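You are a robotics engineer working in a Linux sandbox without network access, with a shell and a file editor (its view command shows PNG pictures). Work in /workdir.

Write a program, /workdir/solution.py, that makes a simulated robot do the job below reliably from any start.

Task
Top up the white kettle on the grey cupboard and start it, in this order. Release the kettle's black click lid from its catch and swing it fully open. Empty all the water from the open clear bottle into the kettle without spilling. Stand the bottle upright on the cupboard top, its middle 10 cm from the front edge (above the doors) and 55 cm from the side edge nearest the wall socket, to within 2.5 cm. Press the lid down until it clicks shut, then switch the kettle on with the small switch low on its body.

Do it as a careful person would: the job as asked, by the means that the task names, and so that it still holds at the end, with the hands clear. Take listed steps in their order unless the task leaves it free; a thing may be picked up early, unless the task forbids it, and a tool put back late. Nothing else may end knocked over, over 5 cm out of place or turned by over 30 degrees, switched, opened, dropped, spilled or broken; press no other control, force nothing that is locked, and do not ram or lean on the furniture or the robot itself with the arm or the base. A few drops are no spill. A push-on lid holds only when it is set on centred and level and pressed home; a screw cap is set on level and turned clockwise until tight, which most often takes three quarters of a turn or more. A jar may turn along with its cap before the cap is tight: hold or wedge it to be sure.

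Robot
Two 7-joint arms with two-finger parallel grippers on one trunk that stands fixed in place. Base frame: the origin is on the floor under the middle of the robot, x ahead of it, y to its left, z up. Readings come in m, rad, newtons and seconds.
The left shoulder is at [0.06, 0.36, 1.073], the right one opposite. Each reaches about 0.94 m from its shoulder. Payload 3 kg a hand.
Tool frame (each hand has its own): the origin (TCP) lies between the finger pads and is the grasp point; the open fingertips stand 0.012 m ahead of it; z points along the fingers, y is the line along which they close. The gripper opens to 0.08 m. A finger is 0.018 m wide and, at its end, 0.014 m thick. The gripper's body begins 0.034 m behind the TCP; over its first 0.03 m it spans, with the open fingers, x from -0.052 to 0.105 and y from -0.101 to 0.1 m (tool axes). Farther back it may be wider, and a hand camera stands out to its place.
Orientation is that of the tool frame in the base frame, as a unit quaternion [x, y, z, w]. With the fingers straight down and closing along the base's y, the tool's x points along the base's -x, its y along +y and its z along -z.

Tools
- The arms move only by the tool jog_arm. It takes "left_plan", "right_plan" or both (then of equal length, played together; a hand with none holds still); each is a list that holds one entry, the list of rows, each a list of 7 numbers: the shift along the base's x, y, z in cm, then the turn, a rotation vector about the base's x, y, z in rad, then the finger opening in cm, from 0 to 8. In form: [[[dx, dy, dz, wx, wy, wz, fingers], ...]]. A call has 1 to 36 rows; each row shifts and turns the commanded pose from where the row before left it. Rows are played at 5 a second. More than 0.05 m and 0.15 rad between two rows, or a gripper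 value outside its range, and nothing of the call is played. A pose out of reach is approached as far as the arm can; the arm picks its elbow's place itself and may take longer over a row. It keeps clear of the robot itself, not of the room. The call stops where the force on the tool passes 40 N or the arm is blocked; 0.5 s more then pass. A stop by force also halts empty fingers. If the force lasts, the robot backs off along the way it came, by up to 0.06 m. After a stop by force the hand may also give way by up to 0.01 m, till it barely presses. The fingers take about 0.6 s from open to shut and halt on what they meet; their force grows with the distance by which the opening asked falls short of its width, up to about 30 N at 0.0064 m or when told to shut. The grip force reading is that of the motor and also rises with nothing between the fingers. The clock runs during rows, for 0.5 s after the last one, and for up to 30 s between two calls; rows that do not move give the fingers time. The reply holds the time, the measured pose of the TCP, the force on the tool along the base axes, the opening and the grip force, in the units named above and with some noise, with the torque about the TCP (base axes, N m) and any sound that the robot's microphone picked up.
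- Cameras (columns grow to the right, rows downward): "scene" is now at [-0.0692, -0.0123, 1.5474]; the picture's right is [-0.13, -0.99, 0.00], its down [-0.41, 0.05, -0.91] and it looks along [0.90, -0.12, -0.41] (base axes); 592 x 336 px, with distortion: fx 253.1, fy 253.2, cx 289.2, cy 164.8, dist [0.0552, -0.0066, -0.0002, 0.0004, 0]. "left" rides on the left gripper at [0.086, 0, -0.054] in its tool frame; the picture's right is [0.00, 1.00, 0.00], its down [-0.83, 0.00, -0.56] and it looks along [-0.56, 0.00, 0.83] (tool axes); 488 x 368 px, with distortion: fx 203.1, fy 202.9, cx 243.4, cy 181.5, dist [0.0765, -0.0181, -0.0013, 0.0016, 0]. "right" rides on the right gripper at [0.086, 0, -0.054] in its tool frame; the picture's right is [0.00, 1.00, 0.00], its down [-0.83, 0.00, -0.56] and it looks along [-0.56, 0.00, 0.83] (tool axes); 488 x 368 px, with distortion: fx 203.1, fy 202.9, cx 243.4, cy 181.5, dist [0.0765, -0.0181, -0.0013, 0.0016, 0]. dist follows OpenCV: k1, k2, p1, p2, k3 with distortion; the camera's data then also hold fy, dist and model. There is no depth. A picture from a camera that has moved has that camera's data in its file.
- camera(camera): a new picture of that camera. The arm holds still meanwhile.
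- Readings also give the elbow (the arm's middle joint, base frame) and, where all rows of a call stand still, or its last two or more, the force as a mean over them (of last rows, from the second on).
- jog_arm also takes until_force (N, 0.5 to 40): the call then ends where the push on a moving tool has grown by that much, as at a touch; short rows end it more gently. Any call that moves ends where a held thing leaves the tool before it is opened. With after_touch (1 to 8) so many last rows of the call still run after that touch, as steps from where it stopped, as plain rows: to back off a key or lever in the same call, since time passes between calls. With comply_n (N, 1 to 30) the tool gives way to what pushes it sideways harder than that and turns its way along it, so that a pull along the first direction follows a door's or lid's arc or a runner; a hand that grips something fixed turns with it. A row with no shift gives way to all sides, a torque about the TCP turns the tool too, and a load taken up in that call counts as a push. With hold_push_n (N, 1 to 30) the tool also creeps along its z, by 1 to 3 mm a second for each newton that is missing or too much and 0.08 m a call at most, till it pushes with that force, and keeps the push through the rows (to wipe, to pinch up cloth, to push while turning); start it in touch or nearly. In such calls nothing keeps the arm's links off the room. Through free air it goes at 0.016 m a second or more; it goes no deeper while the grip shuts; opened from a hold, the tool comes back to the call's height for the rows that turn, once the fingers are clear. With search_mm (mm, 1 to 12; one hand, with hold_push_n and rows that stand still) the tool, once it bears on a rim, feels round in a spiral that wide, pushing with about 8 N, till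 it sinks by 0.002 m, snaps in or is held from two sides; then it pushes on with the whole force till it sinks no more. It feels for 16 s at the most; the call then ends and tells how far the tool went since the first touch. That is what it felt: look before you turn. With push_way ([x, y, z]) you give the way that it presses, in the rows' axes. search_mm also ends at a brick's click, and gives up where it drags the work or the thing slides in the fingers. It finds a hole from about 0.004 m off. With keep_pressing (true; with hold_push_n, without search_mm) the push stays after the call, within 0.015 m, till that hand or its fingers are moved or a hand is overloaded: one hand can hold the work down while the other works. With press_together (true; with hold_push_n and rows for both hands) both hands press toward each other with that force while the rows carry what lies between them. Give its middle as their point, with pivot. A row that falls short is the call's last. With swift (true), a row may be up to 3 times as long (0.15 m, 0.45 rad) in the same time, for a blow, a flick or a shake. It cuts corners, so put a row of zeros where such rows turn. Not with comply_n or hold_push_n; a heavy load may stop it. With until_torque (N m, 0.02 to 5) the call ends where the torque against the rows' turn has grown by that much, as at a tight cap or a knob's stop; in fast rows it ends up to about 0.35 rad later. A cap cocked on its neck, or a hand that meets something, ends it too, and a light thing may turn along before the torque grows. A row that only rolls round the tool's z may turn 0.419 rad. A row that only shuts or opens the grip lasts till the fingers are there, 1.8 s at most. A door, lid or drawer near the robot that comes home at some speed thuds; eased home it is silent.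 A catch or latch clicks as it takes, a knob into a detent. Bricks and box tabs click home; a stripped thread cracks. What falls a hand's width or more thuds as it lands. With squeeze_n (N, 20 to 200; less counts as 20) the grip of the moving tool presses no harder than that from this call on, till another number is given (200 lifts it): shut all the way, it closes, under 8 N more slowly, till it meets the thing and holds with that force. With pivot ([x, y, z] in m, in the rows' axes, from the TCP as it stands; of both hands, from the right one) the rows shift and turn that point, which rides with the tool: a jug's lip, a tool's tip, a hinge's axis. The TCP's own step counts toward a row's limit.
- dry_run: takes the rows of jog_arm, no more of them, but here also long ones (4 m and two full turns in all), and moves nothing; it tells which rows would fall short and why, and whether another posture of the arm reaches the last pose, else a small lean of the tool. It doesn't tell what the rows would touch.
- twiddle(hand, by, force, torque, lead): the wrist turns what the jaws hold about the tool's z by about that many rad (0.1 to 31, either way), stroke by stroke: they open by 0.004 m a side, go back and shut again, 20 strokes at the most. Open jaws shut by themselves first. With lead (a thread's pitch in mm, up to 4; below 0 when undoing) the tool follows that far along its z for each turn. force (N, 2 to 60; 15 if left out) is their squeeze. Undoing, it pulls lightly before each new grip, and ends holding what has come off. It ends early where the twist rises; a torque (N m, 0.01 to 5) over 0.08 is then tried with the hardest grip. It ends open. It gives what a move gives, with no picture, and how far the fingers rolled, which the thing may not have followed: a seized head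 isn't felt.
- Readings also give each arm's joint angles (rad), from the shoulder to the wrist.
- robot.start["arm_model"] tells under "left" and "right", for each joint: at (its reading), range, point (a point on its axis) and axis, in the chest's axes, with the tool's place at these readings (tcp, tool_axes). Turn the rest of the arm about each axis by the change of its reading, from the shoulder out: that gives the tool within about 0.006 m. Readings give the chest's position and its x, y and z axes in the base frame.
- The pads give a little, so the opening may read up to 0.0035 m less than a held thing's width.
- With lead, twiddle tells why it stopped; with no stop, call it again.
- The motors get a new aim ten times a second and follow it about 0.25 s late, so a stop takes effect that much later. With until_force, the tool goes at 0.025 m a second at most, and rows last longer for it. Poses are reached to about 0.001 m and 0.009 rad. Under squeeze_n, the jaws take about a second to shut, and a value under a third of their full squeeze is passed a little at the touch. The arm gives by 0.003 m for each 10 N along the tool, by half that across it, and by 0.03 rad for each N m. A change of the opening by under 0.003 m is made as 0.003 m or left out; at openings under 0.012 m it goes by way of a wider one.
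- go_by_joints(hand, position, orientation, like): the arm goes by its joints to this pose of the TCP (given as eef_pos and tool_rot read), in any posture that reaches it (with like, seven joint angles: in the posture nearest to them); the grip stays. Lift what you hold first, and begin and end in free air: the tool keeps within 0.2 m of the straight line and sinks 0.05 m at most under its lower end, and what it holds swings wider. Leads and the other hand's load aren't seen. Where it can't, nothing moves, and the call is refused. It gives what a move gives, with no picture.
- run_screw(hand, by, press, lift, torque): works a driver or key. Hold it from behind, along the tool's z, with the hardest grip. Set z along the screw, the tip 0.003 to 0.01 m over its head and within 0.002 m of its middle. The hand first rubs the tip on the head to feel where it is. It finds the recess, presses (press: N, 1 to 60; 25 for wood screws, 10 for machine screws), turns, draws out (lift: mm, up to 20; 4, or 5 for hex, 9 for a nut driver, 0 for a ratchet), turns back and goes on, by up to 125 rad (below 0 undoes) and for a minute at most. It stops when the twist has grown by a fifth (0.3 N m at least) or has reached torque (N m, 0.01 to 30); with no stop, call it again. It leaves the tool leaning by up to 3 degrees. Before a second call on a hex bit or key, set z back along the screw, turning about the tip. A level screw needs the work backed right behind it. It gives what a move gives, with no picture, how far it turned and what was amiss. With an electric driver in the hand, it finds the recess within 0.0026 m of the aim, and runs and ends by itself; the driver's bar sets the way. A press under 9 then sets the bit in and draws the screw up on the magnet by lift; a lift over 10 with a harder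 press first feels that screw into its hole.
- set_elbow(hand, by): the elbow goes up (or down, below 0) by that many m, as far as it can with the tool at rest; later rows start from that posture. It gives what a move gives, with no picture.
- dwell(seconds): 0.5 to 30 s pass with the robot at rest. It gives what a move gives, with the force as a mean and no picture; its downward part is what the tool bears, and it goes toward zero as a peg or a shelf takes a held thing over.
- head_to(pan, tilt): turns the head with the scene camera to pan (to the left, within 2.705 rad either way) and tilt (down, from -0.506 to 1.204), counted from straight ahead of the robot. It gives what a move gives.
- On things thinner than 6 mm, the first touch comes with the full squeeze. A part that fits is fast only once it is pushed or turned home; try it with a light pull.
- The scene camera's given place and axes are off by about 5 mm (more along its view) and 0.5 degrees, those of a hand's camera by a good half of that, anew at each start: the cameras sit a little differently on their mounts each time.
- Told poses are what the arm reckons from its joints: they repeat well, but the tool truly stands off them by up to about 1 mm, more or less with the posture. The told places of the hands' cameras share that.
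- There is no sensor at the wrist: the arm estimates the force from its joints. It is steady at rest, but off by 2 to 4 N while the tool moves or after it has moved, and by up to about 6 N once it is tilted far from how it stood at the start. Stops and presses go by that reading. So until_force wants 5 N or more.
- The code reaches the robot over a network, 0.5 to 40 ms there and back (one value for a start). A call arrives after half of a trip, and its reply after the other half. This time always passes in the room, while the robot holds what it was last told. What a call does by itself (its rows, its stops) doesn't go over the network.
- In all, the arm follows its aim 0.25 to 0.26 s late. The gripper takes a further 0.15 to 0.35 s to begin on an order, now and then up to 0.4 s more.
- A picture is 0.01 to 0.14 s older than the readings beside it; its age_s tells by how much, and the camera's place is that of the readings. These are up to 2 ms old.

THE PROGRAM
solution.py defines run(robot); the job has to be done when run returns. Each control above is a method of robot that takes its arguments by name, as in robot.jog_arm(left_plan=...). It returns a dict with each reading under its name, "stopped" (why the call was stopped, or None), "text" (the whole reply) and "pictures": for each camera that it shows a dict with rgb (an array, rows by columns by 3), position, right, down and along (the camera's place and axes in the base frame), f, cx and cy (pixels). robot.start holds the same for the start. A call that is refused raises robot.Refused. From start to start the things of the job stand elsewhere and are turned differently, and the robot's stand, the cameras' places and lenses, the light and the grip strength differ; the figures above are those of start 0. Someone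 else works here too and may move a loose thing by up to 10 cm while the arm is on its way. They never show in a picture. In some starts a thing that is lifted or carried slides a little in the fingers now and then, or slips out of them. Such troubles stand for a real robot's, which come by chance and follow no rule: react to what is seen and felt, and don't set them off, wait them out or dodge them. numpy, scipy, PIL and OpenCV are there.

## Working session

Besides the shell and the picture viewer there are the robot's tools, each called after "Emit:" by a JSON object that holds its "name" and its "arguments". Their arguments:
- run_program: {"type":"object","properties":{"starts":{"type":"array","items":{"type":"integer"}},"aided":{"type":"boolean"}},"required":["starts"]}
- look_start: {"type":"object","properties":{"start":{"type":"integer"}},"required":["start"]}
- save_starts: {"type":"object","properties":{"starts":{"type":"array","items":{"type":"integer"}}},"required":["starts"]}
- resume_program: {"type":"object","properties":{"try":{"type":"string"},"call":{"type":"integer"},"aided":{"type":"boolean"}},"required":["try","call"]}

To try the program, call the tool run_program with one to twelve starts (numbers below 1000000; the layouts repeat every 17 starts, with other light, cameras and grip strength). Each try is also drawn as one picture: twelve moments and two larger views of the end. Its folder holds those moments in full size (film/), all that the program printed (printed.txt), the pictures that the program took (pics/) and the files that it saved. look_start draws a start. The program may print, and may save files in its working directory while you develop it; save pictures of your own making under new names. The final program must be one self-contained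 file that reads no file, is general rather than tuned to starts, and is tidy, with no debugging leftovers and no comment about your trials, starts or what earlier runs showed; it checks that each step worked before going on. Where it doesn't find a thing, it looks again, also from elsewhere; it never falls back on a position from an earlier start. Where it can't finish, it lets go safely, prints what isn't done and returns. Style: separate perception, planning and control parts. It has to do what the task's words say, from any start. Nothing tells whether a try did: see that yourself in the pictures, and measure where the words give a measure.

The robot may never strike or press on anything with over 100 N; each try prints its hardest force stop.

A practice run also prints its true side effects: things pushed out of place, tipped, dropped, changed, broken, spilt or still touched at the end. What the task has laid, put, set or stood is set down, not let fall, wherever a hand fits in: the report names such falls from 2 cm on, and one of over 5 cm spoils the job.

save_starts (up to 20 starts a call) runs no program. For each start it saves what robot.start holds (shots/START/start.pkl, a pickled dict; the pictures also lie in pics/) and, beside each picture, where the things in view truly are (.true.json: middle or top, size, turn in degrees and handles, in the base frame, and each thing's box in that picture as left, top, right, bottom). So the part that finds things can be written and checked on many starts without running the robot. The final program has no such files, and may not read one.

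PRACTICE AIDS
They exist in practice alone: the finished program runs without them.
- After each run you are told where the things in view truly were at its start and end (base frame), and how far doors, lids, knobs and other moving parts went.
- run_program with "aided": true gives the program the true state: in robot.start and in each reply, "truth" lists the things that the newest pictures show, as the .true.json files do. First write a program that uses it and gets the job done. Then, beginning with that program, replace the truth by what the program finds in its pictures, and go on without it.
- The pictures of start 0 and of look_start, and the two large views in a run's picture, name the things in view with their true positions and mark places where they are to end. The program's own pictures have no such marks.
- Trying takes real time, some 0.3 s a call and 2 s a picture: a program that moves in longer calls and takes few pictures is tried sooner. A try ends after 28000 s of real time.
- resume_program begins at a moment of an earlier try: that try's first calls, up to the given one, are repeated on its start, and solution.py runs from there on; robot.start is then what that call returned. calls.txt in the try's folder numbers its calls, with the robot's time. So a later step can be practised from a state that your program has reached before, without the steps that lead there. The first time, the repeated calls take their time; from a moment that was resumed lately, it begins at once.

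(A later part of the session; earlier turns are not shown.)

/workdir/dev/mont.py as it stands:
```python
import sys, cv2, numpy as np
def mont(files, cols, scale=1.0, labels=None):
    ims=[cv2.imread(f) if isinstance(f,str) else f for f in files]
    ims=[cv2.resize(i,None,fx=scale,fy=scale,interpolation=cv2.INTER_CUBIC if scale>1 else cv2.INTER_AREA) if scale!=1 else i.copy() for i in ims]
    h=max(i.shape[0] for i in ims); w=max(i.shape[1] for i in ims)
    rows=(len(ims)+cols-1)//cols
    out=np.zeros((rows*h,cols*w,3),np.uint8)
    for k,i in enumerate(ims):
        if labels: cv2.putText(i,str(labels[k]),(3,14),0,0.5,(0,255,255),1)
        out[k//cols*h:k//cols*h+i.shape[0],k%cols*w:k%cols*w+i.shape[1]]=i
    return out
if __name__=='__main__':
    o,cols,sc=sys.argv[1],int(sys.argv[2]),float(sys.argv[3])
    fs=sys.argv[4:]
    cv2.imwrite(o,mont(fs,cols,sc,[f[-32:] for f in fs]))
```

View /tmp/a.png

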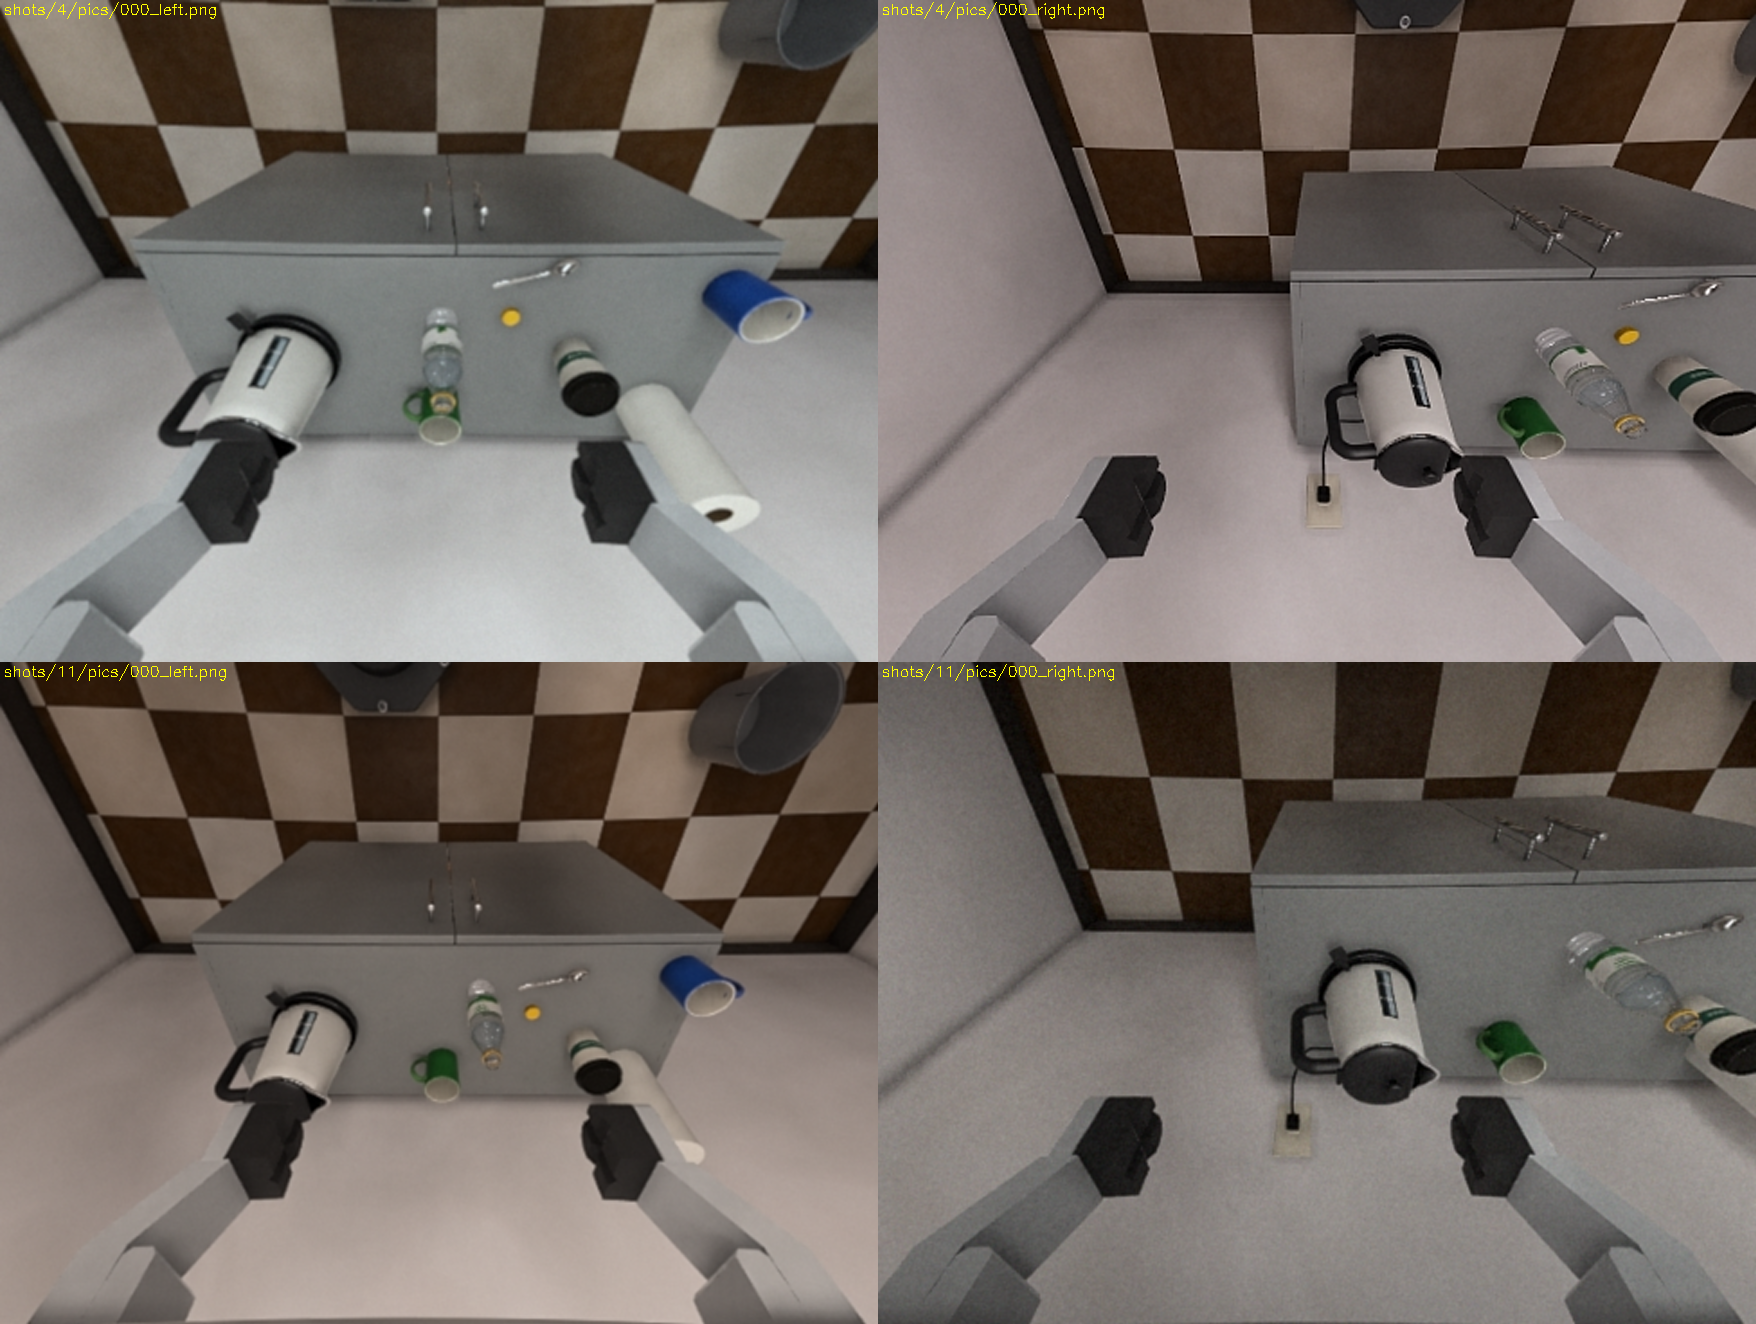

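```bash
cd /workdir; cat > dev/kin.py <<'E'
import numpy as np, pickle
from scipy.spatial.transform import Rotation as Rot
np.set_printoptions(precision=3,suppress=True,linewidth=200)
st=pickle.load(open('/workdir/shots/0/start.pkl','rb'))
CH=np.array([0,0,1.073])
def rod(a,t):
    K=np.array([[0,-a[2],a[1]],[a[2],0,-a[0]],[-a[1],a[0],0]])
    return np.eye(3)+np.sin(t)*K+(1-np.cos(t))*K@K
class Arm:
    def __init__(s,side):
        m=st['arm_model'][side]
        s.at=np.array(m['at']);s.rng=np.array(m['range']);s.pt=np.array(m['point'])+CH;s.ax=np.array(m['axis']);s.ax/=np.linalg.norm(s.ax,axis=1)[:,None]
        s.tcp=np.array(m['tcp'])+CH;s.R=Rot.from_matrix(np.array(m['tool_axes']).T).as_matrix()
    def fk(s,q):
        R=np.eye(3);t=np.zeros(3);P=[];A=[]
        for i in range(7):
            P.append(R@s.pt[i]+t);A.append(R@s.ax[i])
            Ri=rod(s.ax[i],q[i]-s.at[i]);t=t+R@(s.pt[i]-Ri@s.pt[i]);R=R@Ri
        return R@s.tcp+t,R@s.R,np.array(P),np.array(A)
    def ik(s,p,R,q0,n=100,mid=0.05):
        q=np.array(q0,float);m=s.rng.mean(1);h=(s.rng[:,1]-s.rng[:,0])/2
        for k in range(n):
            pp,RR,P,A=s.fk(q)
            e=np.r_[p-pp,0.3*Rot.from_matrix(R@RR.T).as_rotvec()]
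            J=np.vstack([np.cross(A,pp-P).T,0.3*A.T])
            Ji=J.T@np.linalg.inv(J@J.T+1e-4*np.eye(6))
            dq=Ji@e+(np.eye(7)-Ji@J)@(-mid*((q-m)/h)**5*(k<n-10))
            dq*=min(1,0.2/max(abs(dq).max(),1e-9))
            q=np.clip(q+dq,s.rng[:,0],s.rng[:,1])
        return q,np.linalg.norm(e)
def frame(yaw,pitch,roll=0):
    """z: heading yaw, pitched down; x (camera) up at roll 0"""
    yaw,pitch,roll=np.radians([yaw,pitch,roll])
    z=np.array([np.cos(yaw)*np.cos(pitch),np.sin(yaw)*np.cos(pitch),-np.sin(pitch)])
    y=np.array([np.sin(yaw),-np.cos(yaw),0]);x=np.cross(y,z)
    return np.c_[x,y,z]@rod(np.array([0,0,1.]),roll)
E
cat > /tmp/t.py <<'E'
import sys; sys.path.insert(0,'/workdir/dev')
from kin import *
print(frame(0,90,180), frame(0,0,0))
Rr=Arm('right');Ll=Arm('left')
for kn in [(0.86,-0.089,1.098),(0.81,-0.039,1.098),(0.76,-0.139,1.098)]:
  for pitch in [30,45,55,65,75]:
    for yaw in [0,20,45]:
      for roll in [0,180]:
        q0=Rr.at.copy()
        if roll==0:q0[6]-=3.0
        q,e=Rr.ik(np.array(kn),frame(yaw,pitch,roll),q0)
        print(kn,pitch,yaw,roll,q,round(e,4),Rr.fk(q)[2][3])
E
python3 /tmp/t.py
```

```text
[[-1. -0.  0.]
 [-0.  1.  0.]
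 [-0. -0. -1.]] [[ 0.  0.  1.]
 [ 0. -1.  0.]
 [ 1.  0.  0.]]
(0.86, -0.089, 1.098) 30 0 0 [ 0.265  0.648  0.042  1.365 -1.239  0.287 -1.785] 0.0 [ 0.307 -0.289  1.275]
(0.86, -0.089, 1.098) 30 0 180 [ 0.346  0.647 -0.072  1.374 -1.154  0.247  1.328] 0.0 [ 0.303 -0.279  1.276]
(0.86, -0.089, 1.098) 30 20 0 [ 0.126  0.677  0.172  1.46  -0.654 -0.037 -2.625] 0.0 [ 0.318 -0.313  1.268]
(0.86, -0.089, 1.098) 30 20 180 [ 0.217  0.661  0.095  1.503 -0.307 -0.067  0.227] 0.0 [ 0.311 -0.297  1.272]
(0.86, -0.089, 1.098) 30 45 0 [-0.516  1.167  1.241  1.375 -0.965  0.309 -3.293] 0.0 [ 0.36  -0.441  1.173]
(0.86, -0.089, 1.098) 30 45 180 [ 0.066  0.67   0.362  1.377  0.948  0.303 -1.344] 0.0 [ 0.314 -0.314  1.273]
(0.86, -0.089, 1.098) 45 0 0 [ 0.201  0.667  0.188  1.303 -0.716  0.514 -2.325] 0.0 [ 0.311 -0.293  1.271]
(0.86, -0.089, 1.098) 45 0 180 [ 0.249  0.66   0.12   1.31  -0.655  0.496  0.789] 0.0 [ 0.308 -0.287  1.272]
(0.86, -0.089, 1.098) 45 20 0 [ 0.011  0.685  0.403  1.365 -0.467  0.37  -2.895] 0.0 [ 0.318 -0.325  1.27 ]
(0.86, -0.089, 1.098) 45 20 180 [ 0.175  0.65   0.189  1.382 -0.197  0.337  0.089] 0.0 [ 0.309 -0.3    1.276]
(0.86, -0.089, 1.098) 45 45 0 [-0.406  1.017  1.116  1.262 -0.728  0.599 -3.371] 0.0 [ 0.354 -0.406  1.208]
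(0.86, -0.089, 1.098) 45 45 180 [ 0.125  0.681  0.246  1.288  0.425  0.526 -0.82 ] 0.0 [ 0.317 -0.308  1.268]
(0.86, -0.089, 1.098) 55 0 0 [ 0.191  0.724  0.247  1.151 -0.525  0.75  -2.521] 0.0 [ 0.321 -0.289  1.257]
(0.86, -0.089, 1.098) 55 0 180 [ 0.236  0.716  0.176  1.157 -0.462  0.736  0.595] 0.0 [ 0.318 -0.283  1.258]
(0.86, -0.089, 1.098) 55 20 0 [ 0.041  0.729  0.418  1.205 -0.383  0.658 -2.983] 0.0 [ 0.325 -0.316  1.258]
(0.86, -0.089, 1.098) 55 20 180 [ 0.186  0.696  0.2    1.216 -0.169  0.632  0.057] 0.0 [ 0.317 -0.295  1.264]
(0.86, -0.089, 1.098) 55 45 0 [-0.244  0.932  0.922  1.104 -0.53   0.813 -3.447] 0.0 [ 0.351 -0.365  1.221]
(0.86, -0.089, 1.098) 55 45 180 [ 0.153  0.738  0.212  1.123  0.21   0.762 -0.626] 0.0 [ 0.326 -0.301  1.253]
(0.86, -0.089, 1.098) 65 0 0 [ 0.22   0.853  0.265  0.863 -0.401  1.052 -2.654] 0.0 [ 0.339 -0.275  1.221]
(0.86, -0.089, 1.098) 65 0 180 [ 0.256  0.845  0.191  0.869 -0.337  1.041  0.467] 0.0 [ 0.337 -0.271  1.222]
(0.86, -0.089, 1.098) 65 20 0 [ 0.114  0.84   0.396  0.926 -0.336  0.988 -3.045] 0.0 [ 0.341 -0.296  1.227]
(0.86, -0.089, 1.098) 65 20 180 [ 0.216  0.814  0.2    0.934 -0.162  0.969  0.035] 0.0 [ 0.335 -0.283  1.231]
(0.86, -0.089, 1.098) 65 45 0 [-0.012  0.958  0.675  0.799 -0.382  1.104 -3.515] 0.0 [ 0.356 -0.312  1.202]
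(0.86, -0.089, 1.098) 65 45 180 [ 0.195  0.877  0.197  0.811  0.058  1.076 -0.511] 0.0 [ 0.346 -0.287  1.213]
(0.86, -0.089, 1.098) 75 0 0 [ 0.362  1.084 -0.064  0.382 -0.028  1.417 -2.803] 0.0172 [ 0.359 -0.252  1.148]
(0.86, -0.089, 1.098) 75 0 180 [ 0.364  1.081 -0.073  0.388 -0.02   1.415  0.337] 0.0171 [ 0.359 -0.253  1.149]
(0.86, -0.089, 1.098) 75 20 0 [ 0.316  1.074  0.04   0.4   -0.031  1.395 -3.159] 0.0148 [ 0.36  -0.258  1.151]
(0.86, -0.089, 1.098) 75 20 180 [ 0.32   1.074  0.022  0.401 -0.014  1.395 -0.021] 0.0147 [ 0.36  -0.259  1.151]
(0.86, -0.089, 1.098) 75 45 0 [ 0.257  1.078  0.174  0.397 -0.042  1.423 -3.602] 0.0198 [ 0.363 -0.266  1.151]
(0.86, -0.089, 1.098) 75 45 180 [ 0.265  1.08   0.143  0.392 -0.013  1.425 -0.466] 0.0197 [ 0.363 -0.266  1.15 ]
(0.81, -0.039, 1.098) 30 0 0 [ 0.256  0.556  0.178  1.49  -1.425  0.404 -1.602] 0.0 [ 0.284 -0.286  1.298]
(0.81, -0.039, 1.098) 30 0 180 [ 0.3    0.552  0.119  1.492 -1.397  0.384  1.536] 0.0 [ 0.282 -0.281  1.299]
(0.81, -0.039, 1.098) 30 20 0 [ 0.375  0.577 -0.084  1.568 -0.885 -0.08  -2.241] 0.0 [ 0.287 -0.278  1.293]
(0.81, -0.039, 1.098) 30 20 180 [ 0.442  0.573 -0.147  1.608 -0.668 -0.107  0.719] 0.0 [ 0.282 -0.268  1.294]
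(0.81, -0.039, 1.098) 30 45 0 [-0.463  0.964  1.079  1.546 -0.93   0.141 -3.105] 0.0 [ 0.345 -0.421  1.221]
(0.81, -0.039, 1.098) 30 45 180 [ 0.085  0.584  0.45   1.534  1.017  0.169 -1.382] 0.0 [ 0.292 -0.304  1.296]
(0.81, -0.039, 1.098) 45 0 0 [ 0.237  0.573  0.237  1.44  -0.854  0.539 -2.137] 0.0 [ 0.287 -0.285  1.295]
(0.81, -0.039, 1.098) 45 0 180 [ 0.288  0.565  0.168  1.446 -0.804  0.52   0.983] 0.0 [ 0.284 -0.279  1.296]
(0.81, -0.039, 1.098) 45 20 0 [ 0.111  0.572  0.338  1.523 -0.54   0.319 -2.719] 0.0 [ 0.292 -0.307  1.297]
(0.81, -0.039, 1.098) 45 20 180 [ 0.227  0.551  0.198  1.537 -0.378  0.292  0.323] 0.0 [ 0.285 -0.291  1.3  ]
(0.81, -0.039, 1.098) 45 45 0 [-0.379  0.85   1.02   1.467 -0.656  0.459 -3.259] 0.0 [ 0.333 -0.393  1.249]
(0.81, -0.039, 1.098) 45 45 180 [ 0.168  0.567  0.283  1.49   0.395  0.403 -0.742] 0.0 [ 0.289 -0.298  1.297]
(0.81, -0.039, 1.098) 55 0 0 [ 0.226  0.616  0.287  1.324 -0.617  0.73  -2.363] 0.0 [ 0.296 -0.282  1.285]
(0.81, -0.039, 1.098) 55 0 180 [ 0.268  0.609  0.227  1.329 -0.571  0.717  0.759] 0.0 [ 0.293 -0.277  1.286]
(0.81, -0.039, 1.098) 55 20 0 [ 0.101  0.608  0.398  1.394 -0.422  0.591 -2.846] 0.0 [ 0.299 -0.304  1.289]
(0.81, -0.039, 1.098) 55 20 180 [ 0.222  0.584  0.237  1.403 -0.276  0.568  0.219] 0.0 [ 0.291 -0.288  1.292]
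(0.81, -0.039, 1.098) 55 45 0 [-0.218  0.766  0.842  1.344 -0.44   0.677 -3.36 ] 0.0 [ 0.326 -0.356  1.263]
(0.81, -0.039, 1.098) 55 45 180 [ 0.193  0.603  0.247  1.358  0.171  0.639 -0.536] 0.0 [ 0.297 -0.293  1.288]
(0.81, -0.039, 1.098) 65 0 0 [ 0.238  0.701  0.311  1.126 -0.463  0.976 -2.51 ] 0.0 [ 0.311 -0.273  1.264]
(0.81, -0.039, 1.098) 65 0 180 [ 0.277  0.693  0.248  1.131 -0.414  0.965  0.612] 0.0 [ 0.308 -0.269  1.265]
(0.81, -0.039, 1.098) 65 20 0 [ 0.134  0.688  0.412  1.188 -0.363  0.889 -2.917] 0.0 [ 0.312 -0.293  1.269]
(0.81, -0.039, 1.098) 65 20 180 [ 0.24   0.663  0.249  1.196 -0.23   0.869  0.166] 0.0 [ 0.305 -0.279  1.273]
(0.81, -0.039, 1.098) 65 45 0 [-0.069  0.791  0.72   1.137 -0.395  0.954 -3.382] 0.0 [ 0.331 -0.324  1.251]
(0.81, -0.039, 1.098) 65 45 180 [ 0.22   0.685  0.237  1.15   0.025  0.917 -0.422] 0.0 [ 0.312 -0.284  1.267]
(0.81, -0.039, 1.098) 75 0 0 [ 0.296  0.88   0.298  0.755 -0.357  1.301 -2.623] 0.0 [ 0.334 -0.251  1.214]
(0.81, -0.039, 1.098) 75 0 180 [ 0.321  0.872  0.238  0.761 -0.307  1.293  0.505] 0.0 [ 0.332 -0.249  1.215]
(0.81, -0.039, 1.098) 75 20 0 [ 0.22   0.852  0.389  0.831 -0.332  1.242 -2.978] 0.0 [ 0.334 -0.267  1.224]
(0.81, -0.039, 1.098) 75 20 180 [ 0.288  0.832  0.242  0.839 -0.212  1.227  0.126] 0.0 [ 0.33  -0.259  1.227]
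(0.81, -0.039, 1.098) 75 45 0 [ 0.126  0.92   0.59   0.763 -0.388  1.299 -3.417] 0.0 [ 0.345 -0.278  1.21 ]
(0.81, -0.039, 1.098) 75 45 180 [ 0.276  0.864  0.23   0.777 -0.082  1.269 -0.365] 0.0 [ 0.336 -0.262  1.217]
(0.76, -0.139, 1.098) 30 0 0 [-0.003  0.326  0.291  1.813 -1.693  0.285 -1.387] 0.0 [ 0.236 -0.337  1.347]
(0.76, -0.139, 1.098) 30 0 180 [-0.079  0.334  0.379  1.815 -1.709  0.307  1.75 ] 0.0 [ 0.238 -0.343  1.346]
(0.76, -0.139, 1.098) 30 20 0 [ 0.279  0.351 -0.065  1.995 -0.469 -0.279 -2.735] 0.0 [ 0.24  -0.314  1.341]
(0.76, -0.139, 1.098) 30 20 180 [ 0.122  0.348  0.192  2.027 -0.028 -0.273 -0.052] 0.0 [ 0.241 -0.322  1.342]
(0.76, -0.139, 1.098) 30 45 0 [ 0.138  0.31   0.189  1.823  1.468  0.369 -3.648] 0.3762 [ 0.23  -0.321  1.349]
(0.76, -0.139, 1.098) 30 45 180 [ 0.306  0.305 -0.004  1.822  1.524  0.416 -1.775] 0.0 [ 0.226 -0.308  1.35 ]
(0.76, -0.139, 1.098) 45 0 0 [ 0.085  0.31   0.217  1.841 -0.862  0.336 -2.145] 0.0 [ 0.231 -0.328  1.349]
(0.76, -0.139, 1.098) 45 0 180 [ 0.135  0.306  0.162  1.846 -0.834  0.325  0.981] 0.0 [ 0.229 -0.324  1.35 ]
(0.76, -0.139, 1.098) 45 20 0 [-0.138  0.33   0.442  1.917 -0.36   0.149 -2.93 ] 0.0 [ 0.236 -0.349  1.348]
(0.76, -0.139, 1.098) 45 20 180 [ 0.129  0.301  0.183  1.931 -0.047  0.13  -0.024] 0.0 [ 0.228 -0.323  1.351]
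(0.76, -0.139, 1.098) 45 45 0 [-0.824  0.812  1.284  1.82  -0.759  0.41  -3.257] 0.0 [ 0.285 -0.486  1.273]
(0.76, -0.139, 1.098) 45 45 180 [ 0.194  0.309  0.112  1.813  0.819  0.431 -1.152] 0.0 [ 0.229 -0.317  1.349]
(0.76, -0.139, 1.098) 55 0 0 [ 0.073  0.327  0.268  1.772 -0.535  0.52  -2.444] 0.0 [ 0.235 -0.325  1.347]
(0.76, -0.139, 1.098) 55 0 180 [ 0.121  0.322  0.215  1.775 -0.506  0.512  0.681] 0.0 [ 0.233 -0.321  1.347]
(0.76, -0.139, 1.098) 55 20 0 [-0.098  0.334  0.431  1.816 -0.227  0.416 -3.043] 0.0 [ 0.237 -0.343  1.347]
(0.76, -0.139, 1.098) 55 20 180 [ 0.131  0.31   0.186  1.821 -0.057  0.406 -0.014] 0.0 [ 0.23  -0.322  1.349]
(0.76, -0.139, 1.098) 55 45 0 [-0.739  0.722  1.222  1.731 -0.612  0.616 -3.323] 0.0 [ 0.282 -0.458  1.291]
(0.76, -0.139, 1.098) 55 45 180 [ 0.17   0.329  0.119  1.744  0.465  0.576 -0.842] 0.0 [ 0.235 -0.32   1.346]
(0.76, -0.139, 1.098) 65 0 0 [ 0.073  0.373  0.292  1.642 -0.356  0.751 -2.604] 0.0 [ 0.247 -0.322  1.338]
(0.76, -0.139, 1.098) 65 0 180 [ 0.128  0.367  0.228  1.645 -0.322  0.744  0.519] 0.0 [ 0.245 -0.317  1.339]
(0.76, -0.139, 1.098) 65 20 0 [-0.052  0.376  0.406  1.67  -0.193  0.693 -3.073] 0.0 [ 0.248 -0.337  1.339]
(0.76, -0.139, 1.098) 65 20 180 [ 0.136  0.354  0.19   1.674 -0.07   0.685 -0.005] 0.0 [ 0.242 -0.319  1.341]
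(0.76, -0.139, 1.098) 65 45 0 [-0.525  0.581  0.983  1.611 -0.374  0.804 -3.441] 0.0 [ 0.278 -0.407  1.312]
(0.76, -0.139, 1.098) 65 45 180 [ 0.161  0.375  0.13   1.619  0.231  0.78  -0.647] 0.0 [ 0.248 -0.319  1.337]
(0.76, -0.139, 1.098) 75 0 0 [ 0.082  0.453  0.302  1.464 -0.257  1.007 -2.691] 0.0 [ 0.266 -0.318  1.323]
(0.76, -0.139, 1.098) 75 0 180 [ 0.144  0.444  0.223  1.467 -0.215  1.001  0.429] 0.0 [ 0.264 -0.312  1.324]
(0.76, -0.139, 1.098) 75 20 0 [-0.018  0.457  0.401  1.481 -0.201  0.979 -3.077] 0.0 [ 0.268 -0.332  1.323]
(0.76, -0.139, 1.098) 75 20 180 [ 0.147  0.434  0.194  1.485 -0.087  0.969  0.003] 0.0 [ 0.262 -0.314  1.326]
(0.76, -0.139, 1.098) 75 45 0 [-0.272  0.551  0.722  1.441 -0.278  1.04  -3.484] 0.0 [ 0.285 -0.366  1.31 ]
(0.76, -0.139, 1.098) 75 45 180 [ 0.161  0.451  0.149  1.448  0.069  1.018 -0.527] 0.0 [ 0.266 -0.314  1.322]
```

```bash
cd /workdir; cat > dev/base.py <<'E'
import time
import cv2
import numpy as np
from scipy.spatial.transform import Rotation as Rot
np.set_printoptions(precision=4,suppress=True,linewidth=200)
def rod(a,t): return Rot.from_rotvec(np.asarray(a,float)*t).as_matrix()
def frame(yaw,pitch,roll=0):
    yaw,pitch,roll=np.radians([yaw,pitch,roll])
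    z=np.array([np.cos(yaw)*np.cos(pitch),np.sin(yaw)*np.cos(pitch),-np.sin(pitch)])
    y=np.array([np.sin(yaw),-np.cos(yaw),0]);x=np.cross(y,z)
    return np.c_[x,y,z]@rod([0,0,1.],roll)
CAM=np.array([0.086,0,-0.054])
class Bot:
    def __init__(s,robot):
        s.r=robot;s.last=robot.start;s.grip={h:min(8.0,round(s.last[h+'_width']*100,1)) for h in('left','right')}
    def pose(s,h): return np.array(s.last[h+'_eef_pos']),Rot.from_quat(s.last[h+'_tool_rot']).as_matrix()
    def show(s,h,tag=''):
        l=s.last
        print(tag,'t',l['t'],h,l[h+'_eef_pos'],'F',l[h+'_force'],'T',l[h+'_torque'],'w',l[h+'_width'],l[h+'_grip_force'],'q',l[h+'_joint angles'],'stop',l['stopped'],list(l.get('pictures',{})), {k:v for k,v in l.items() if 'sound' in k})
    def rows(s,h,way,step=0.04,turn=0.12):
        p,R=s.pose(h);out=[]
        for p1,R1 in way:
            d=np.array(p1)-p;w=Rot.from_matrix(R1@R.T).as_rotvec()
            n=max(1,int(np.ceil(max(np.linalg.norm(d)/step,np.linalg.norm(w)/turn))))
            out+=[[*(d/n*100),*(w/n),s.grip[h]]]*n
            p,R=np.array(p1),R1
        return [[float(x) for x in r] for r in out]
    def play(s,h,rows,**kw):
        for i in range(0,len(rows),36):
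            s.last=s.r.jog_arm(**{h+'_plan':[rows[i:i+36]]},**kw)
            if s.last['stopped']:break
        return s.last
    def move(s,h,p,R,step=0.04,turn=0.12,**kw):
        s.play(h,s.rows(h,[(p,R)],step,turn),**kw)
        pp,RR=s.pose(h)
        s.show(h,'move err %.4f %.3f'%(np.linalg.norm(pp-p),Rot.from_matrix(RR@R.T).magnitude()))
    def fingers(s,h,cm,n=1,**kw):
        s.grip[h]=cm
        s.play(h,[[0,0,0,0,0,0,cm]]*n,**kw);s.show(h,'fingers')
    def joints(s,h,p,R,like=None):
        kw={} if like is None else {'like':[float(x) for x in like]}
        s.last=s.r.go_by_joints(hand=h,position=[float(x) for x in p],orientation=[float(x) for x in Rot.from_matrix(R).as_quat()],**kw);s.show(h,'joints')
    def pic(s,c):
        s.last=s.r.camera(camera=c);return s.last['pictures'][c]
    def truth(s): return {t['name']:t for t in s.last['truth']}
E
cat > dev/e1.py <<'E'
def run(robot):
    b=Bot(robot);T=b.truth();print(T)
    K=np.array(T['kettle lid']['pivot'])+[0,0.06,0];B=np.array(T['water bottle']['centre'])
    b.last=robot.head_to(pan=0.0,tilt=0.6);print(b.last['text'],list(b.last.get('pictures',{})))
    def cam(h,c,R):
        b.move(h,np.array(c)-R@CAM,R);b.pic(h)
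    # left: camera under, tool level
    p,R=b.pose('left')
    b.move('left',[B[0]-0.2,B[1]+0.05,1.15],frame(0,30,180))
    print(b.last['text'])
    b.move('left',[B[0]-0.16,B[1],0.98],frame(0,0,180));b.pic('left');b.pic('scene')
    b.move('left',[B[0]-0.08,B[1],0.985],frame(0,0,180));b.pic('left')
    b.move('left',[B[0]-0.18,B[1]+0.1,1.0],frame(0,0,180))
    # right
    cam('right',K+[-0.2,0,0.16],frame(10,65,180))
    cam('right',K+[-0.14,0,0.12],frame(10,65,180))
    cam('right',K+[-0.25,-0.02,0.0],frame(10,50,180))
    cam('right',K+[-0.22,-0.13,-0.08],frame(30,55,180))
    cam('right',K+[-0.3,-0.1,0.1],frame(10,55,180))
    p,R=b.pose('right')
    b.move('right',K+[-0.22,-0.03,0.15],frame(10,45,180))
    for r in (120,60,0): b.move('right',K+[-0.22,-0.03,0.15],frame(10,45,r))
    b.pic('right')
    b.move('right',K+[-0.06,0,0.09],frame(0,45,0));b.pic('right')
    b.pic('scene')
E
cat dev/base.py dev/e1.py > solution.py
```

```text
(no output)
```

Emit:
{"name": "run_program", "arguments": {"starts": [0], "aided": true}}

```text
start 0: the program crashed; ended at 8 s after 5 calls; force stops 0; side effects: none; picture: runs/003_start0/film.png
truly, at the start (base frame, m): kettle lid middle [0.811, -0.155, 1.075], turned to -0.0 degrees (shut 0.0, open 82.0); water bottle middle [0.7, 0.184, 0.966], turned 176.0 degrees; kettle middle [0.81, -0.183, 0.974], turned -90.0 degrees; drinks cupboard top top [0.827, 0.15, 0.86], turned -90.0 degrees; kettle switch middle [0.713, -0.207, 0.898], turned to 0.0 degrees (shut 0.0, open 14.0)
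truly, at the end (base frame, m): kettle lid middle [0.811, -0.155, 1.075], turned to -0.0 degrees (shut 0.0, open 82.0); water bottle middle [0.7, 0.184, 0.966], turned 176.0 degrees; kettle middle [0.81, -0.183, 0.974], turned -90.0 degrees; drinks cupboard top top [0.827, 0.15, 0.86], turned -90.0 degrees; kettle switch middle [0.713, -0.207, 0.898], turned to 0.0 degrees (shut 0.0, open 14.0); teaspoon middle [0.69, 0.323, 0.867], turned 110.0 degrees; lid middle [0.77, 0.293, 0.866], turned 90.0 degrees; cup lid middle [0.85, 0.413, 0.979], turned -90.0 degrees; white paper cup middle [0.85, 0.413, 0.918], turned -90.0 degrees; mug middle [0.91, 0.11, 0.907], turned -110.0 degrees; mug middle [0.672, 0.613, 0.907], turned 90.0 degrees
truly, parts that move: kettle lid turns from 0 (shut) to 82 (open) degrees: -0 at the start, -0 to -0 on the way, -0 at the end; kettle switch turns from 0 (shut) to 14 (open) degrees: 0 at the start, 0 to 0 on the way, 0 at the end
 0.0, 1.773, 0.34]
left_elbow: [0.1319, 0.3339, 1.3899]
right_eef_pos: [0.4022, -0.2706, 1.4262]
right_tool_rot: [-0.001, 1.0, -0.002, 0.0]
right_force: [0.0, -0.1, 0.1]
right_torque: [0.0, -0.01, 0.0]
right_width: 0.08
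right_grip_force: 0.0
right_joint angles: [0.072, -0.405, 0.117, 1.534, 0.047, 2.011, 0.199]
right_elbow: [0.01, -0.3539, 1.3961]
chest position: [0.0, 0.0, 1.073]
chest axes: [[1.0, 0.0, 0.0], [0.0, 1.0, 0.0], [0.0, 0.0, 1.0]]
head pan, tilt: [-0.002, 0.599] []
move err 0.0005 0.005 t 3.5 left [0.4996, 0.2342, 1.1502] F [1.3, 1.4, 2.3] T [-0.1, 0.3, -0.12] w 0.08 0.1 q [-0.305, -0.693, 0.496, 2.859, -0.52, -0.152, 0.829] stop None [] {}
t: 3.5
left_eef_pos: [0.4996, 0.2342, 1.1502]
left_tool_rot: [-0.002, 0.866, 0.001, 0.501]
left_force: [1.3, 1.4, 2.3]
left_torque: [-0.1, 0.3, -0.12]
left_width: 0.08
left_grip_force: 0.1
left_joint angles: [-0.305, -0.693, 0.496, 2.859, -0.52, -0.152, 0.829]
left_elbow: [-0.0679, 0.2791, 1.3619]
right_eef_pos: [0.4022, -0.2704, 1.4262]
right_tool_rot: [-0.001, 1.0, -0.002, -0.001]
right_force: [-0.3, 0.2, -0.4]
right_torque: [-0.11, -0.11, -0.03]
right_width: 0.08
right_grip_force: 0.0
right_joint angles: [0.072, -0.403, 0.117, 1.532, 0.047, 2.011, 0.199]
right_elbow: [0.0111, -0.3541, 1.3961]
left joints allow a turn about the tool's z of: [5.236, -2.793]
chest position: [0.0, 0.0001, 1.073]
chest axes: [[1.0, 0.0, 0.0], [0.0, 1.0, -0.0001], [0.0, 0.0001, 1.0]]
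head pan, tilt: [-0.002, 0.599]
move err 0.0358 0.108 t 7.8 left [0.5327, 0.1936, 1.0137] F [0.0, 2.8, 3.7] T [-0.19, 0.26, -0.34] w 0.08 0.0 q [1.791, -1.0, -1.503, 2.812, -2.859, 1.375, 2.07] stop None [] {}
Traceback (most recent call last):
  File "solution.py", line 57, in run
    b.move('left',[B[0]-0.08,B[1],0.985],frame(0,0,180));b.pic('left')
    ~~~~~~^^^^^^^^^^^^^^^^^^^^^^^^^^^^^^^^^^^^^^^^^^^^^^
  File "solution.py", line 34, in move
    s.play(h,s.rows(h,[(p,R)],step,turn),**kw)
             ~~~~~~^^^^^^^^^^^^^^^^^^^^^
  File "solution.py", line 21, in rows
    p,R=s.pose(h);out=[]
        ~~~~~~^^^
  File "solution.py", line 16, in pose
    def pose(s,h): return np.array(s.last[h+'_eef_pos']),Rot.from_quat(s.last[h+'_tool_rot']).as_matrix()
                                   ~~~~~~^^^^^^^^^^^^^^
KeyError: 'left_eef_pos'
```

```bash
cd /workdir; sed -i "s/s.last=s.r.camera(camera=c);return s.last\['pictures'\]\[c\]/s.lastpic=s.r.camera(camera=c);return s.lastpic['pictures'][c]/" dev/base.py
cat > /tmp/t.py <<'E'
import sys; sys.path.insert(0,'/workdir/dev')
from kin import *
L=Arm('left')
rs=np.random.RandomState(0)
def sols(p,R,n=25):
    out=[]
    for k in range(n):
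        q0=L.rng[:,0]+(L.rng[:,1]-L.rng[:,0])*rs.rand(7);q0[1]=abs(q0[1])*0.5;q0[0]*=.4;q0[2]*=.6
        q,e=L.ik(np.array(p),R,q0,n=70,mid=0.3)
        if e<1e-3:
            m=np.minimum(q-L.rng[:,0],L.rng[:,1]-q).min()
            out.append((m,q))
    out.sort(key=lambda x:-x[0]);res=[]
    for m,q in out:
        if all(abs(q-r[1]).max()>1.0 for r in res):res.append((m,q))
    return res[:4]
for yaw in (0,-25):
  for roll in (0,180):
    print('== yaw',yaw,'roll',roll)
    for name,p,r in [('grasp',(0.72,0.17,0.97),0),('pour60',(0.83,-0.03,1.06),60),('pour135',(0.83,-0.06,1.18),135)]:
        for m,q in sols(p,frame(yaw,0,roll+r)):
            P=L.fk(q)[2]
            print(name,round(m,2),q,'elbow',P[3],'wrist',P[5])
E
time python3 /tmp/t.py
```

```text
== yaw 0 roll 0
grasp 0.25 [ 1.193  0.626 -0.864  2.097 -2.61   0.836  0.126] elbow [0.203 0.171 1.298] wrist [0.513 0.159 1.057]
pour60 0.81 [ 0.887  0.848 -0.543  1.278 -2.054  0.53  -1.624] elbow [0.272 0.167 1.229] wrist [0.623 0.018 1.134]
pour60 0.17 [ 1.266  1.56  -1.645  1.371 -0.606 -0.13  -2.004] elbow [0.233 0.083 1.082] wrist [0.623 0.042 1.111]
pour135 0.34 [ 0.964  0.83  -0.733  1.128 -1.633  0.362 -3.304] elbow [0.262 0.166 1.241] wrist [0.623 0.011 1.231]
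pour135 0.2 [ 1.232  1.525 -1.602  1.195  0.882  0.058  1.443] elbow [0.243 0.09  1.09 ] wrist [ 0.623 -0.006  1.11 ]
pour135 0.19 [-1.911 -1.537  1.527  1.19   0.918  0.067  1.422] elbow [0.243 0.09  1.087] wrist [ 0.623 -0.008  1.109]
== yaw 0 roll 180
grasp 0.29 [ 1.46   0.955 -1.171  2.049 -2.573  0.655 -2.69 ] elbow [0.166 0.093 1.229] wrist [0.513 0.132 1.049]
grasp 0.28 [-1.617 -1.117  1.884  2.025 -2.579  0.571 -2.525] elbow [0.152 0.069 1.189] wrist [0.513 0.119 1.042]
pour60 0.64 [ 0.625  0.773 -0.136  1.311 -2.218  0.679  1.404] elbow [0.293 0.206 1.242] wrist [0.623 0.026 1.128]
pour60 0.13 [ 1.275  1.599 -1.592  1.425 -0.08  -0.15   0.636] elbow [0.231 0.082 1.066] wrist [0.623 0.057 1.07 ]
pour135 0.98 [ 0.786  0.747 -0.396  1.139 -1.833  0.488 -0.192] elbow [0.274 0.191 1.253] wrist [0.623 0.013 1.229]
pour135 0.36 [-1.895 -1.368  1.644  1.28   0.206 -0.027 -1.207] elbow [0.237 0.092 1.131] wrist [0.623 0.02  1.144]
pour135 0.35 [ 1.247  1.377 -1.5    1.277  0.253 -0.025 -1.245] elbow [0.237 0.091 1.128] wrist [0.623 0.019 1.141]
== yaw -25 roll 0
grasp 0.1 [-0.907  0.978  1.184  2.087  2.764  0.746 -0.633] elbow [0.292 0.533 1.224] wrist [0.554 0.305 1.041]
pour135 0.07 [ 1.206  1.278 -1.39   1.026  2.787  0.23  -0.774] elbow [0.245 0.102 1.15 ] wrist [ 0.605 -0.052  1.179]
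pour135 0.07 [-2.246 -1.002  2.336  1.219 -0.085 -0.507  1.514] elbow [0.292 0.165 1.195] wrist [0.667 0.081 1.114]
pour135 0.06 [ 0.653  0.891 -0.231  1.212  0.142 -0.511  0.841] elbow [0.307 0.195 1.209] wrist [0.644 0.032 1.092]
pour135 0.05 [ 0.32   0.762  0.252  1.009 -2.809  0.207 -2.855] elbow [0.315 0.254 1.247] wrist [0.66  0.066 1.257]
== yaw -25 roll 180
grasp 0.07 [ 2.416 -0.708 -2.158  2.114  2.791  0.845 -3.498] elbow [0.285 0.468 1.283] wrist [0.545 0.285 1.052]
grasp 0.05 [-1.066  1.563  1.401  2.024  2.813  0.547  1.874] elbow [0.284 0.597 1.062] wrist [0.568 0.334 0.996]
grasp 0.0 [-0.16   0.438  0.401  2.143  2.862  0.959 -3.151] elbow [0.265 0.36  1.327] wrist [0.533 0.258 1.058]
pour135 0.1 [-0.054  0.919  0.886  1.084 -2.761  0.319 -0.247] elbow [0.346 0.311 1.223] wrist [0.674 0.096 1.225]
pour135 0.09 [-1.927 -1.632  1.326  1.106  2.768  0.357 -3.357] elbow [0.245 0.091 1.074] wrist [ 0.611 -0.04   1.132]
pour135 0.07 [ 0.71   0.903 -0.355  1.218  0.096 -0.507 -2.164] elbow [0.303 0.189 1.208] wrist [0.65  0.043 1.094]
real	0m4.690s
user	0m4.826s
sys	0m0.044s
```

```bash
cd /workdir; cat > dev/e1.py <<'E'
def run(robot):
    b=Bot(robot);T=b.truth()
    K=np.array(T['kettle lid']['pivot'])+[0,0.06,0];B=np.array(T['water bottle']['centre'])
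    b.last=robot.head_to(pan=0.0,tilt=0.6)
    def cam(h,c,R):
        b.move(h,np.array(c)-R@CAM,R);b.pic(h)
    R=frame(15,0,0)
    b.joints('left',[B[0]-0.14,B[1]-0.03,1.22],R,like=[1.193,0.626,-0.864,2.097,-2.61,0.836,0.126]);b.pic('left');print(list(b.lastpic),b.lastpic['text'])
    b.move('left',B-0.16*R[:,2]+[0,0,0.08],R);b.pic('left');b.pic('scene')
    b.move('left',B-0.14*R[:,2]+[0,0,-0.02],R);b.pic('left')
    b.move('left',B-0.07*R[:,2]+[0,0,-0.02],R);b.pic('left');b.pic('scene')
    # right
    cam('right',K+[-0.2,0,0.16],frame(10,65,180))
    cam('right',K+[-0.14,0,0.12],frame(10,65,180))
    cam('right',K+[-0.25,-0.02,0.0],frame(10,50,180))
    cam('right',K+[-0.22,-0.13,-0.08],frame(30,55,180))
    cam('right',K+[-0.25,-0.05,-0.05],frame(55,50,180))
    b.move('right',K+[-0.18,-0.03,0.15],frame(10,45,180))
    for r in (120,60,0): b.move('right',K+[-0.18,-0.03,0.15],frame(10,45,r))
    b.pic('right')
    b.move('right',K+[-0.03,0,0.08],frame(0,45,0));b.pic('right')
    b.pic('scene')
E
cat dev/base.py dev/e1.py > solution.py
```

```text
(no output)
```

Emit:
{"name": "run_program", "arguments": {"starts": [0], "aided": true}}

```text
start 0: the program ran to its end; ended at 27 s after 29 calls; force stops 0; side effects: none; picture: runs/004_start0/film.png
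truly, at the start (base frame, m): kettle lid middle [0.811, -0.155, 1.075], turned to -0.0 degrees (shut 0.0, open 82.0); water bottle middle [0.7, 0.184, 0.966], turned 176.0 degrees; kettle middle [0.81, -0.183, 0.974], turned -90.0 degrees; drinks cupboard top top [0.827, 0.15, 0.86], turned -90.0 degrees; kettle switch middle [0.713, -0.207, 0.898], turned to 0.0 degrees (shut 0.0, open 14.0)
truly, at the end (base frame, m): kettle lid middle [0.811, -0.155, 1.075], turned to -0.0 degrees (shut 0.0, open 82.0); water bottle middle [0.7, 0.184, 0.966], turned 176.0 degrees; kettle middle [0.81, -0.183, 0.974], turned -90.0 degrees; drinks cupboard top top [0.827, 0.15, 0.86], turned -90.0 degrees; kettle switch middle [0.713, -0.207, 0.898], turned to 0.0 degrees (shut 0.0, open 14.0); teaspoon middle [0.69, 0.323, 0.867], turned 110.0 degrees; lid middle [0.77, 0.293, 0.866], turned 90.0 degrees; kettle base middle [0.81, -0.152, 0.871], turned -90.0 degrees; mug middle [0.91, 0.11, 0.907], turned -110.0 degrees; kettle cord middle [0.957, -0.241, 0.9]; kettle plug middle [1.022, -0.29, 0.99], turned -90.0 degrees; cup lid middle [0.85, 0.413, 0.979], turned -90.0 degrees; white paper cup middle [0.85, 0.413, 0.918], turned -90.0 degrees; mug middle [0.672, 0.613, 0.907], turned 90.0 degrees
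truly, parts that move: kettle lid turns from 0 (shut) to 82 (open) degrees: -0 at the start, -0 to -0 on the way, -0 at the end; kettle switch turns from 0 (shut) to 14 (open) degrees: 0 at the start, 0 to 0 on the way, 0 at the end
8 0.1 q [0.426, -0.356, 0.152, 2.45, -1.967, 0.923, -0.89] stop None [] {}
['stopped', 'text', 'taken', 'truth', 'pictures'] taken
move err 0.0003 0.005 t 6.0 left [0.5453, 0.1428, 1.0459] F [1.6, 2.8, 4.1] T [-0.37, 0.39, -0.31] w 0.08 0.0 q [0.447, -0.033, 0.251, 2.571, -2.087, 1.237, -0.51] stop None [] {}
move err 0.0007 0.004 t 7.3 left [0.5655, 0.1478, 0.9461] F [2.0, 2.0, 4.8] T [-0.27, 0.37, -0.2] w 0.08 0.2 q [0.442, 0.274, 0.232, 2.499, -2.199, 1.395, -0.337] stop None [] {}
move err 0.0014 0.004 t 8.3 left [0.6311, 0.1664, 0.946] F [1.1, 3.4, 6.1] T [-0.29, 0.58, -0.41] w 0.08 0.1 q [0.38, 0.358, 0.164, 2.351, -2.306, 1.311, -0.36] stop None [] {}
move err 0.0012 0.008 t 10.8 right [0.7084, -0.1367, 1.2232] F [-2.9, 0.5, -0.6] T [0.05, -0.25, -0.17] w 0.08 0.0 q [0.133, 0.152, 0.232, 1.63, -0.136, 0.942, 0.232] stop None [] {}
move err 0.0015 0.008 t 11.9 right [0.7696, -0.1366, 1.181] F [-1.6, 0.1, -2.3] T [-0.09, -0.23, -0.15] w 0.08 0.1 q [0.138, 0.351, 0.215, 1.464, -0.169, 0.904, 0.23] stop None [] {}
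move err 0.0008 0.007 t 13.4 right [0.6589, -0.1567, 1.0897] F [-2.1, 0.5, -2.9] T [-0.04, -0.19, -0.15] w 0.08 0.0 q [0.141, 0.03, 0.15, 2.25, -0.468, 0.18, 0.543] stop None [] {}
move err 0.0021 0.005 t 14.6 right [0.6783, -0.2313, 1.0003] F [-1.5, 0.8, -2.2] T [0.24, -0.27, -0.17] w 0.08 0.0 q [-0.496, 0.234, 0.73, 2.258, 0.361, 0.138, -0.696] stop None [] {}
move err 0.0018 0.009 t 16.0 right [0.6177, -0.1234, 1.0385] F [-2.8, 0.7, -2.4] T [0.29, -0.4, -0.34] w 0.08 0.1 q [-0.846, 0.14, 1.271, 2.283, 0.815, 0.302, -1.302] stop None [] {}
move err 0.0008 0.009 t 17.9 right [0.6301, -0.1848, 1.2249] F [-1.9, 0.8, -2.3] T [-0.07, -0.19, -0.07] w 0.08 0.0 q [-0.99, -0.644, 1.141, 2.171, 0.951, 0.593, -0.492] stop None [] {}
move err 0.0010 0.006 t 20.2 right [0.63, -0.183, 1.225] F [-2.6, 0.1, -1.5] T [0.01, -0.24, -0.15] w 0.08 0.1 q [-0.813, -0.48, 1.042, 2.206, 0.7, 0.457, -1.396] stop None [] {}
move err 0.0003 0.008 t 22.5 right [0.6302, -0.1842, 1.2251] F [-3.4, 0.2, -2.0] T [0.05, -0.33, -0.13] w 0.08 0.0 q [-0.62, -0.37, 0.88, 2.225, 0.431, 0.403, -2.26] stop None [] {}
move err 0.0005 0.005 t 24.8 right [0.6299, -0.1836, 1.2247] F [-1.2, -0.1, -2.6] T [-0.04, -0.2, -0.1] w 0.08 0.0 q [-0.386, -0.302, 0.665, 2.248, 0.222, 0.353, -3.159] stop None [] {}
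move err 0.0004 0.005 t 26.6 right [0.7802, -0.1544, 1.155] F [-1.8, 0.4, -2.8] T [-0.05, -0.19, -0.11] w 0.08 0.0 q [-0.443, 0.403, 0.836, 1.707, -0.995, 0.553, -2.189] stop None [] {}
```

```bash
cd /workdir; ls runs/004_start0 runs/004_start0/*/; cat runs/004_start0/calls.txt | head -40; cd runs/004_start0/pics; python3 /workdir/dev/mont.py /tmp/a.png 3 1.3 $(ls *right.png | tail -n +2);  python3 /workdir/dev/mont.py /tmp/b.png 3 1.1 $(ls *left.png | tail -n +2) $(ls *scene.png | tail -n 2)
```

```text
runs/004_start0:
calls.txt
film
film.png
pics
printed.txt
solution.py

runs/004_start0/film/:
00_0s.png
01_6s.png
02_6s.png
03_6s.png
04_8s.png
05_13s.png
06_13s.png
07_20s.png
08_27s.png
09_27s.png
10_27s.png
11_27s.png

runs/004_start0/pics/:
000_left.json
000_left.png
000_right.json
000_right.png
000_scene.json
000_scene.png
003_left.json
003_left.png
006_left.json
006_left.png
007_scene.json
007_scene.png
009_left.json
009_left.png
011_left.json
011_left.png
012_scene.json
012_scene.png
014_right.json
014_right.png
016_right.json
016_right.png
019_right.json
019_right.png
021_right.json
021_right.png
023_right.json
023_right.png
029_right.json
029_right.png
032_right.json
032_right.png
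033_scene.json
033_scene.png
1 1.1 s head_to
2 4.5 s go_by_joints
3 4.5 s camera
4 6.0 s jog_arm
5 6.0 s camera
6 6.1 s camera
7 7.3 s jog_arm
8 7.3 s camera
9 8.3 s jog_arm
10 8.3 s camera
11 8.3 s camera
12 10.8 s jog_arm
13 10.8 s camera
14 11.9 s jog_arm
15 11.9 s camera
16 13.4 s jog_arm
17 13.4 s camera
18 14.6 s jog_arm
19 14.6 s camera
20 16.0 s jog_arm
21 16.0 s camera
22 17.9 s jog_arm
23 20.2 s jog_arm
24 22.5 s jog_arm
25 24.8 s jog_arm
26 24.9 s camera
27 26.6 s jog_arm
28 26.6 s camera
29 26.6 s camera
```

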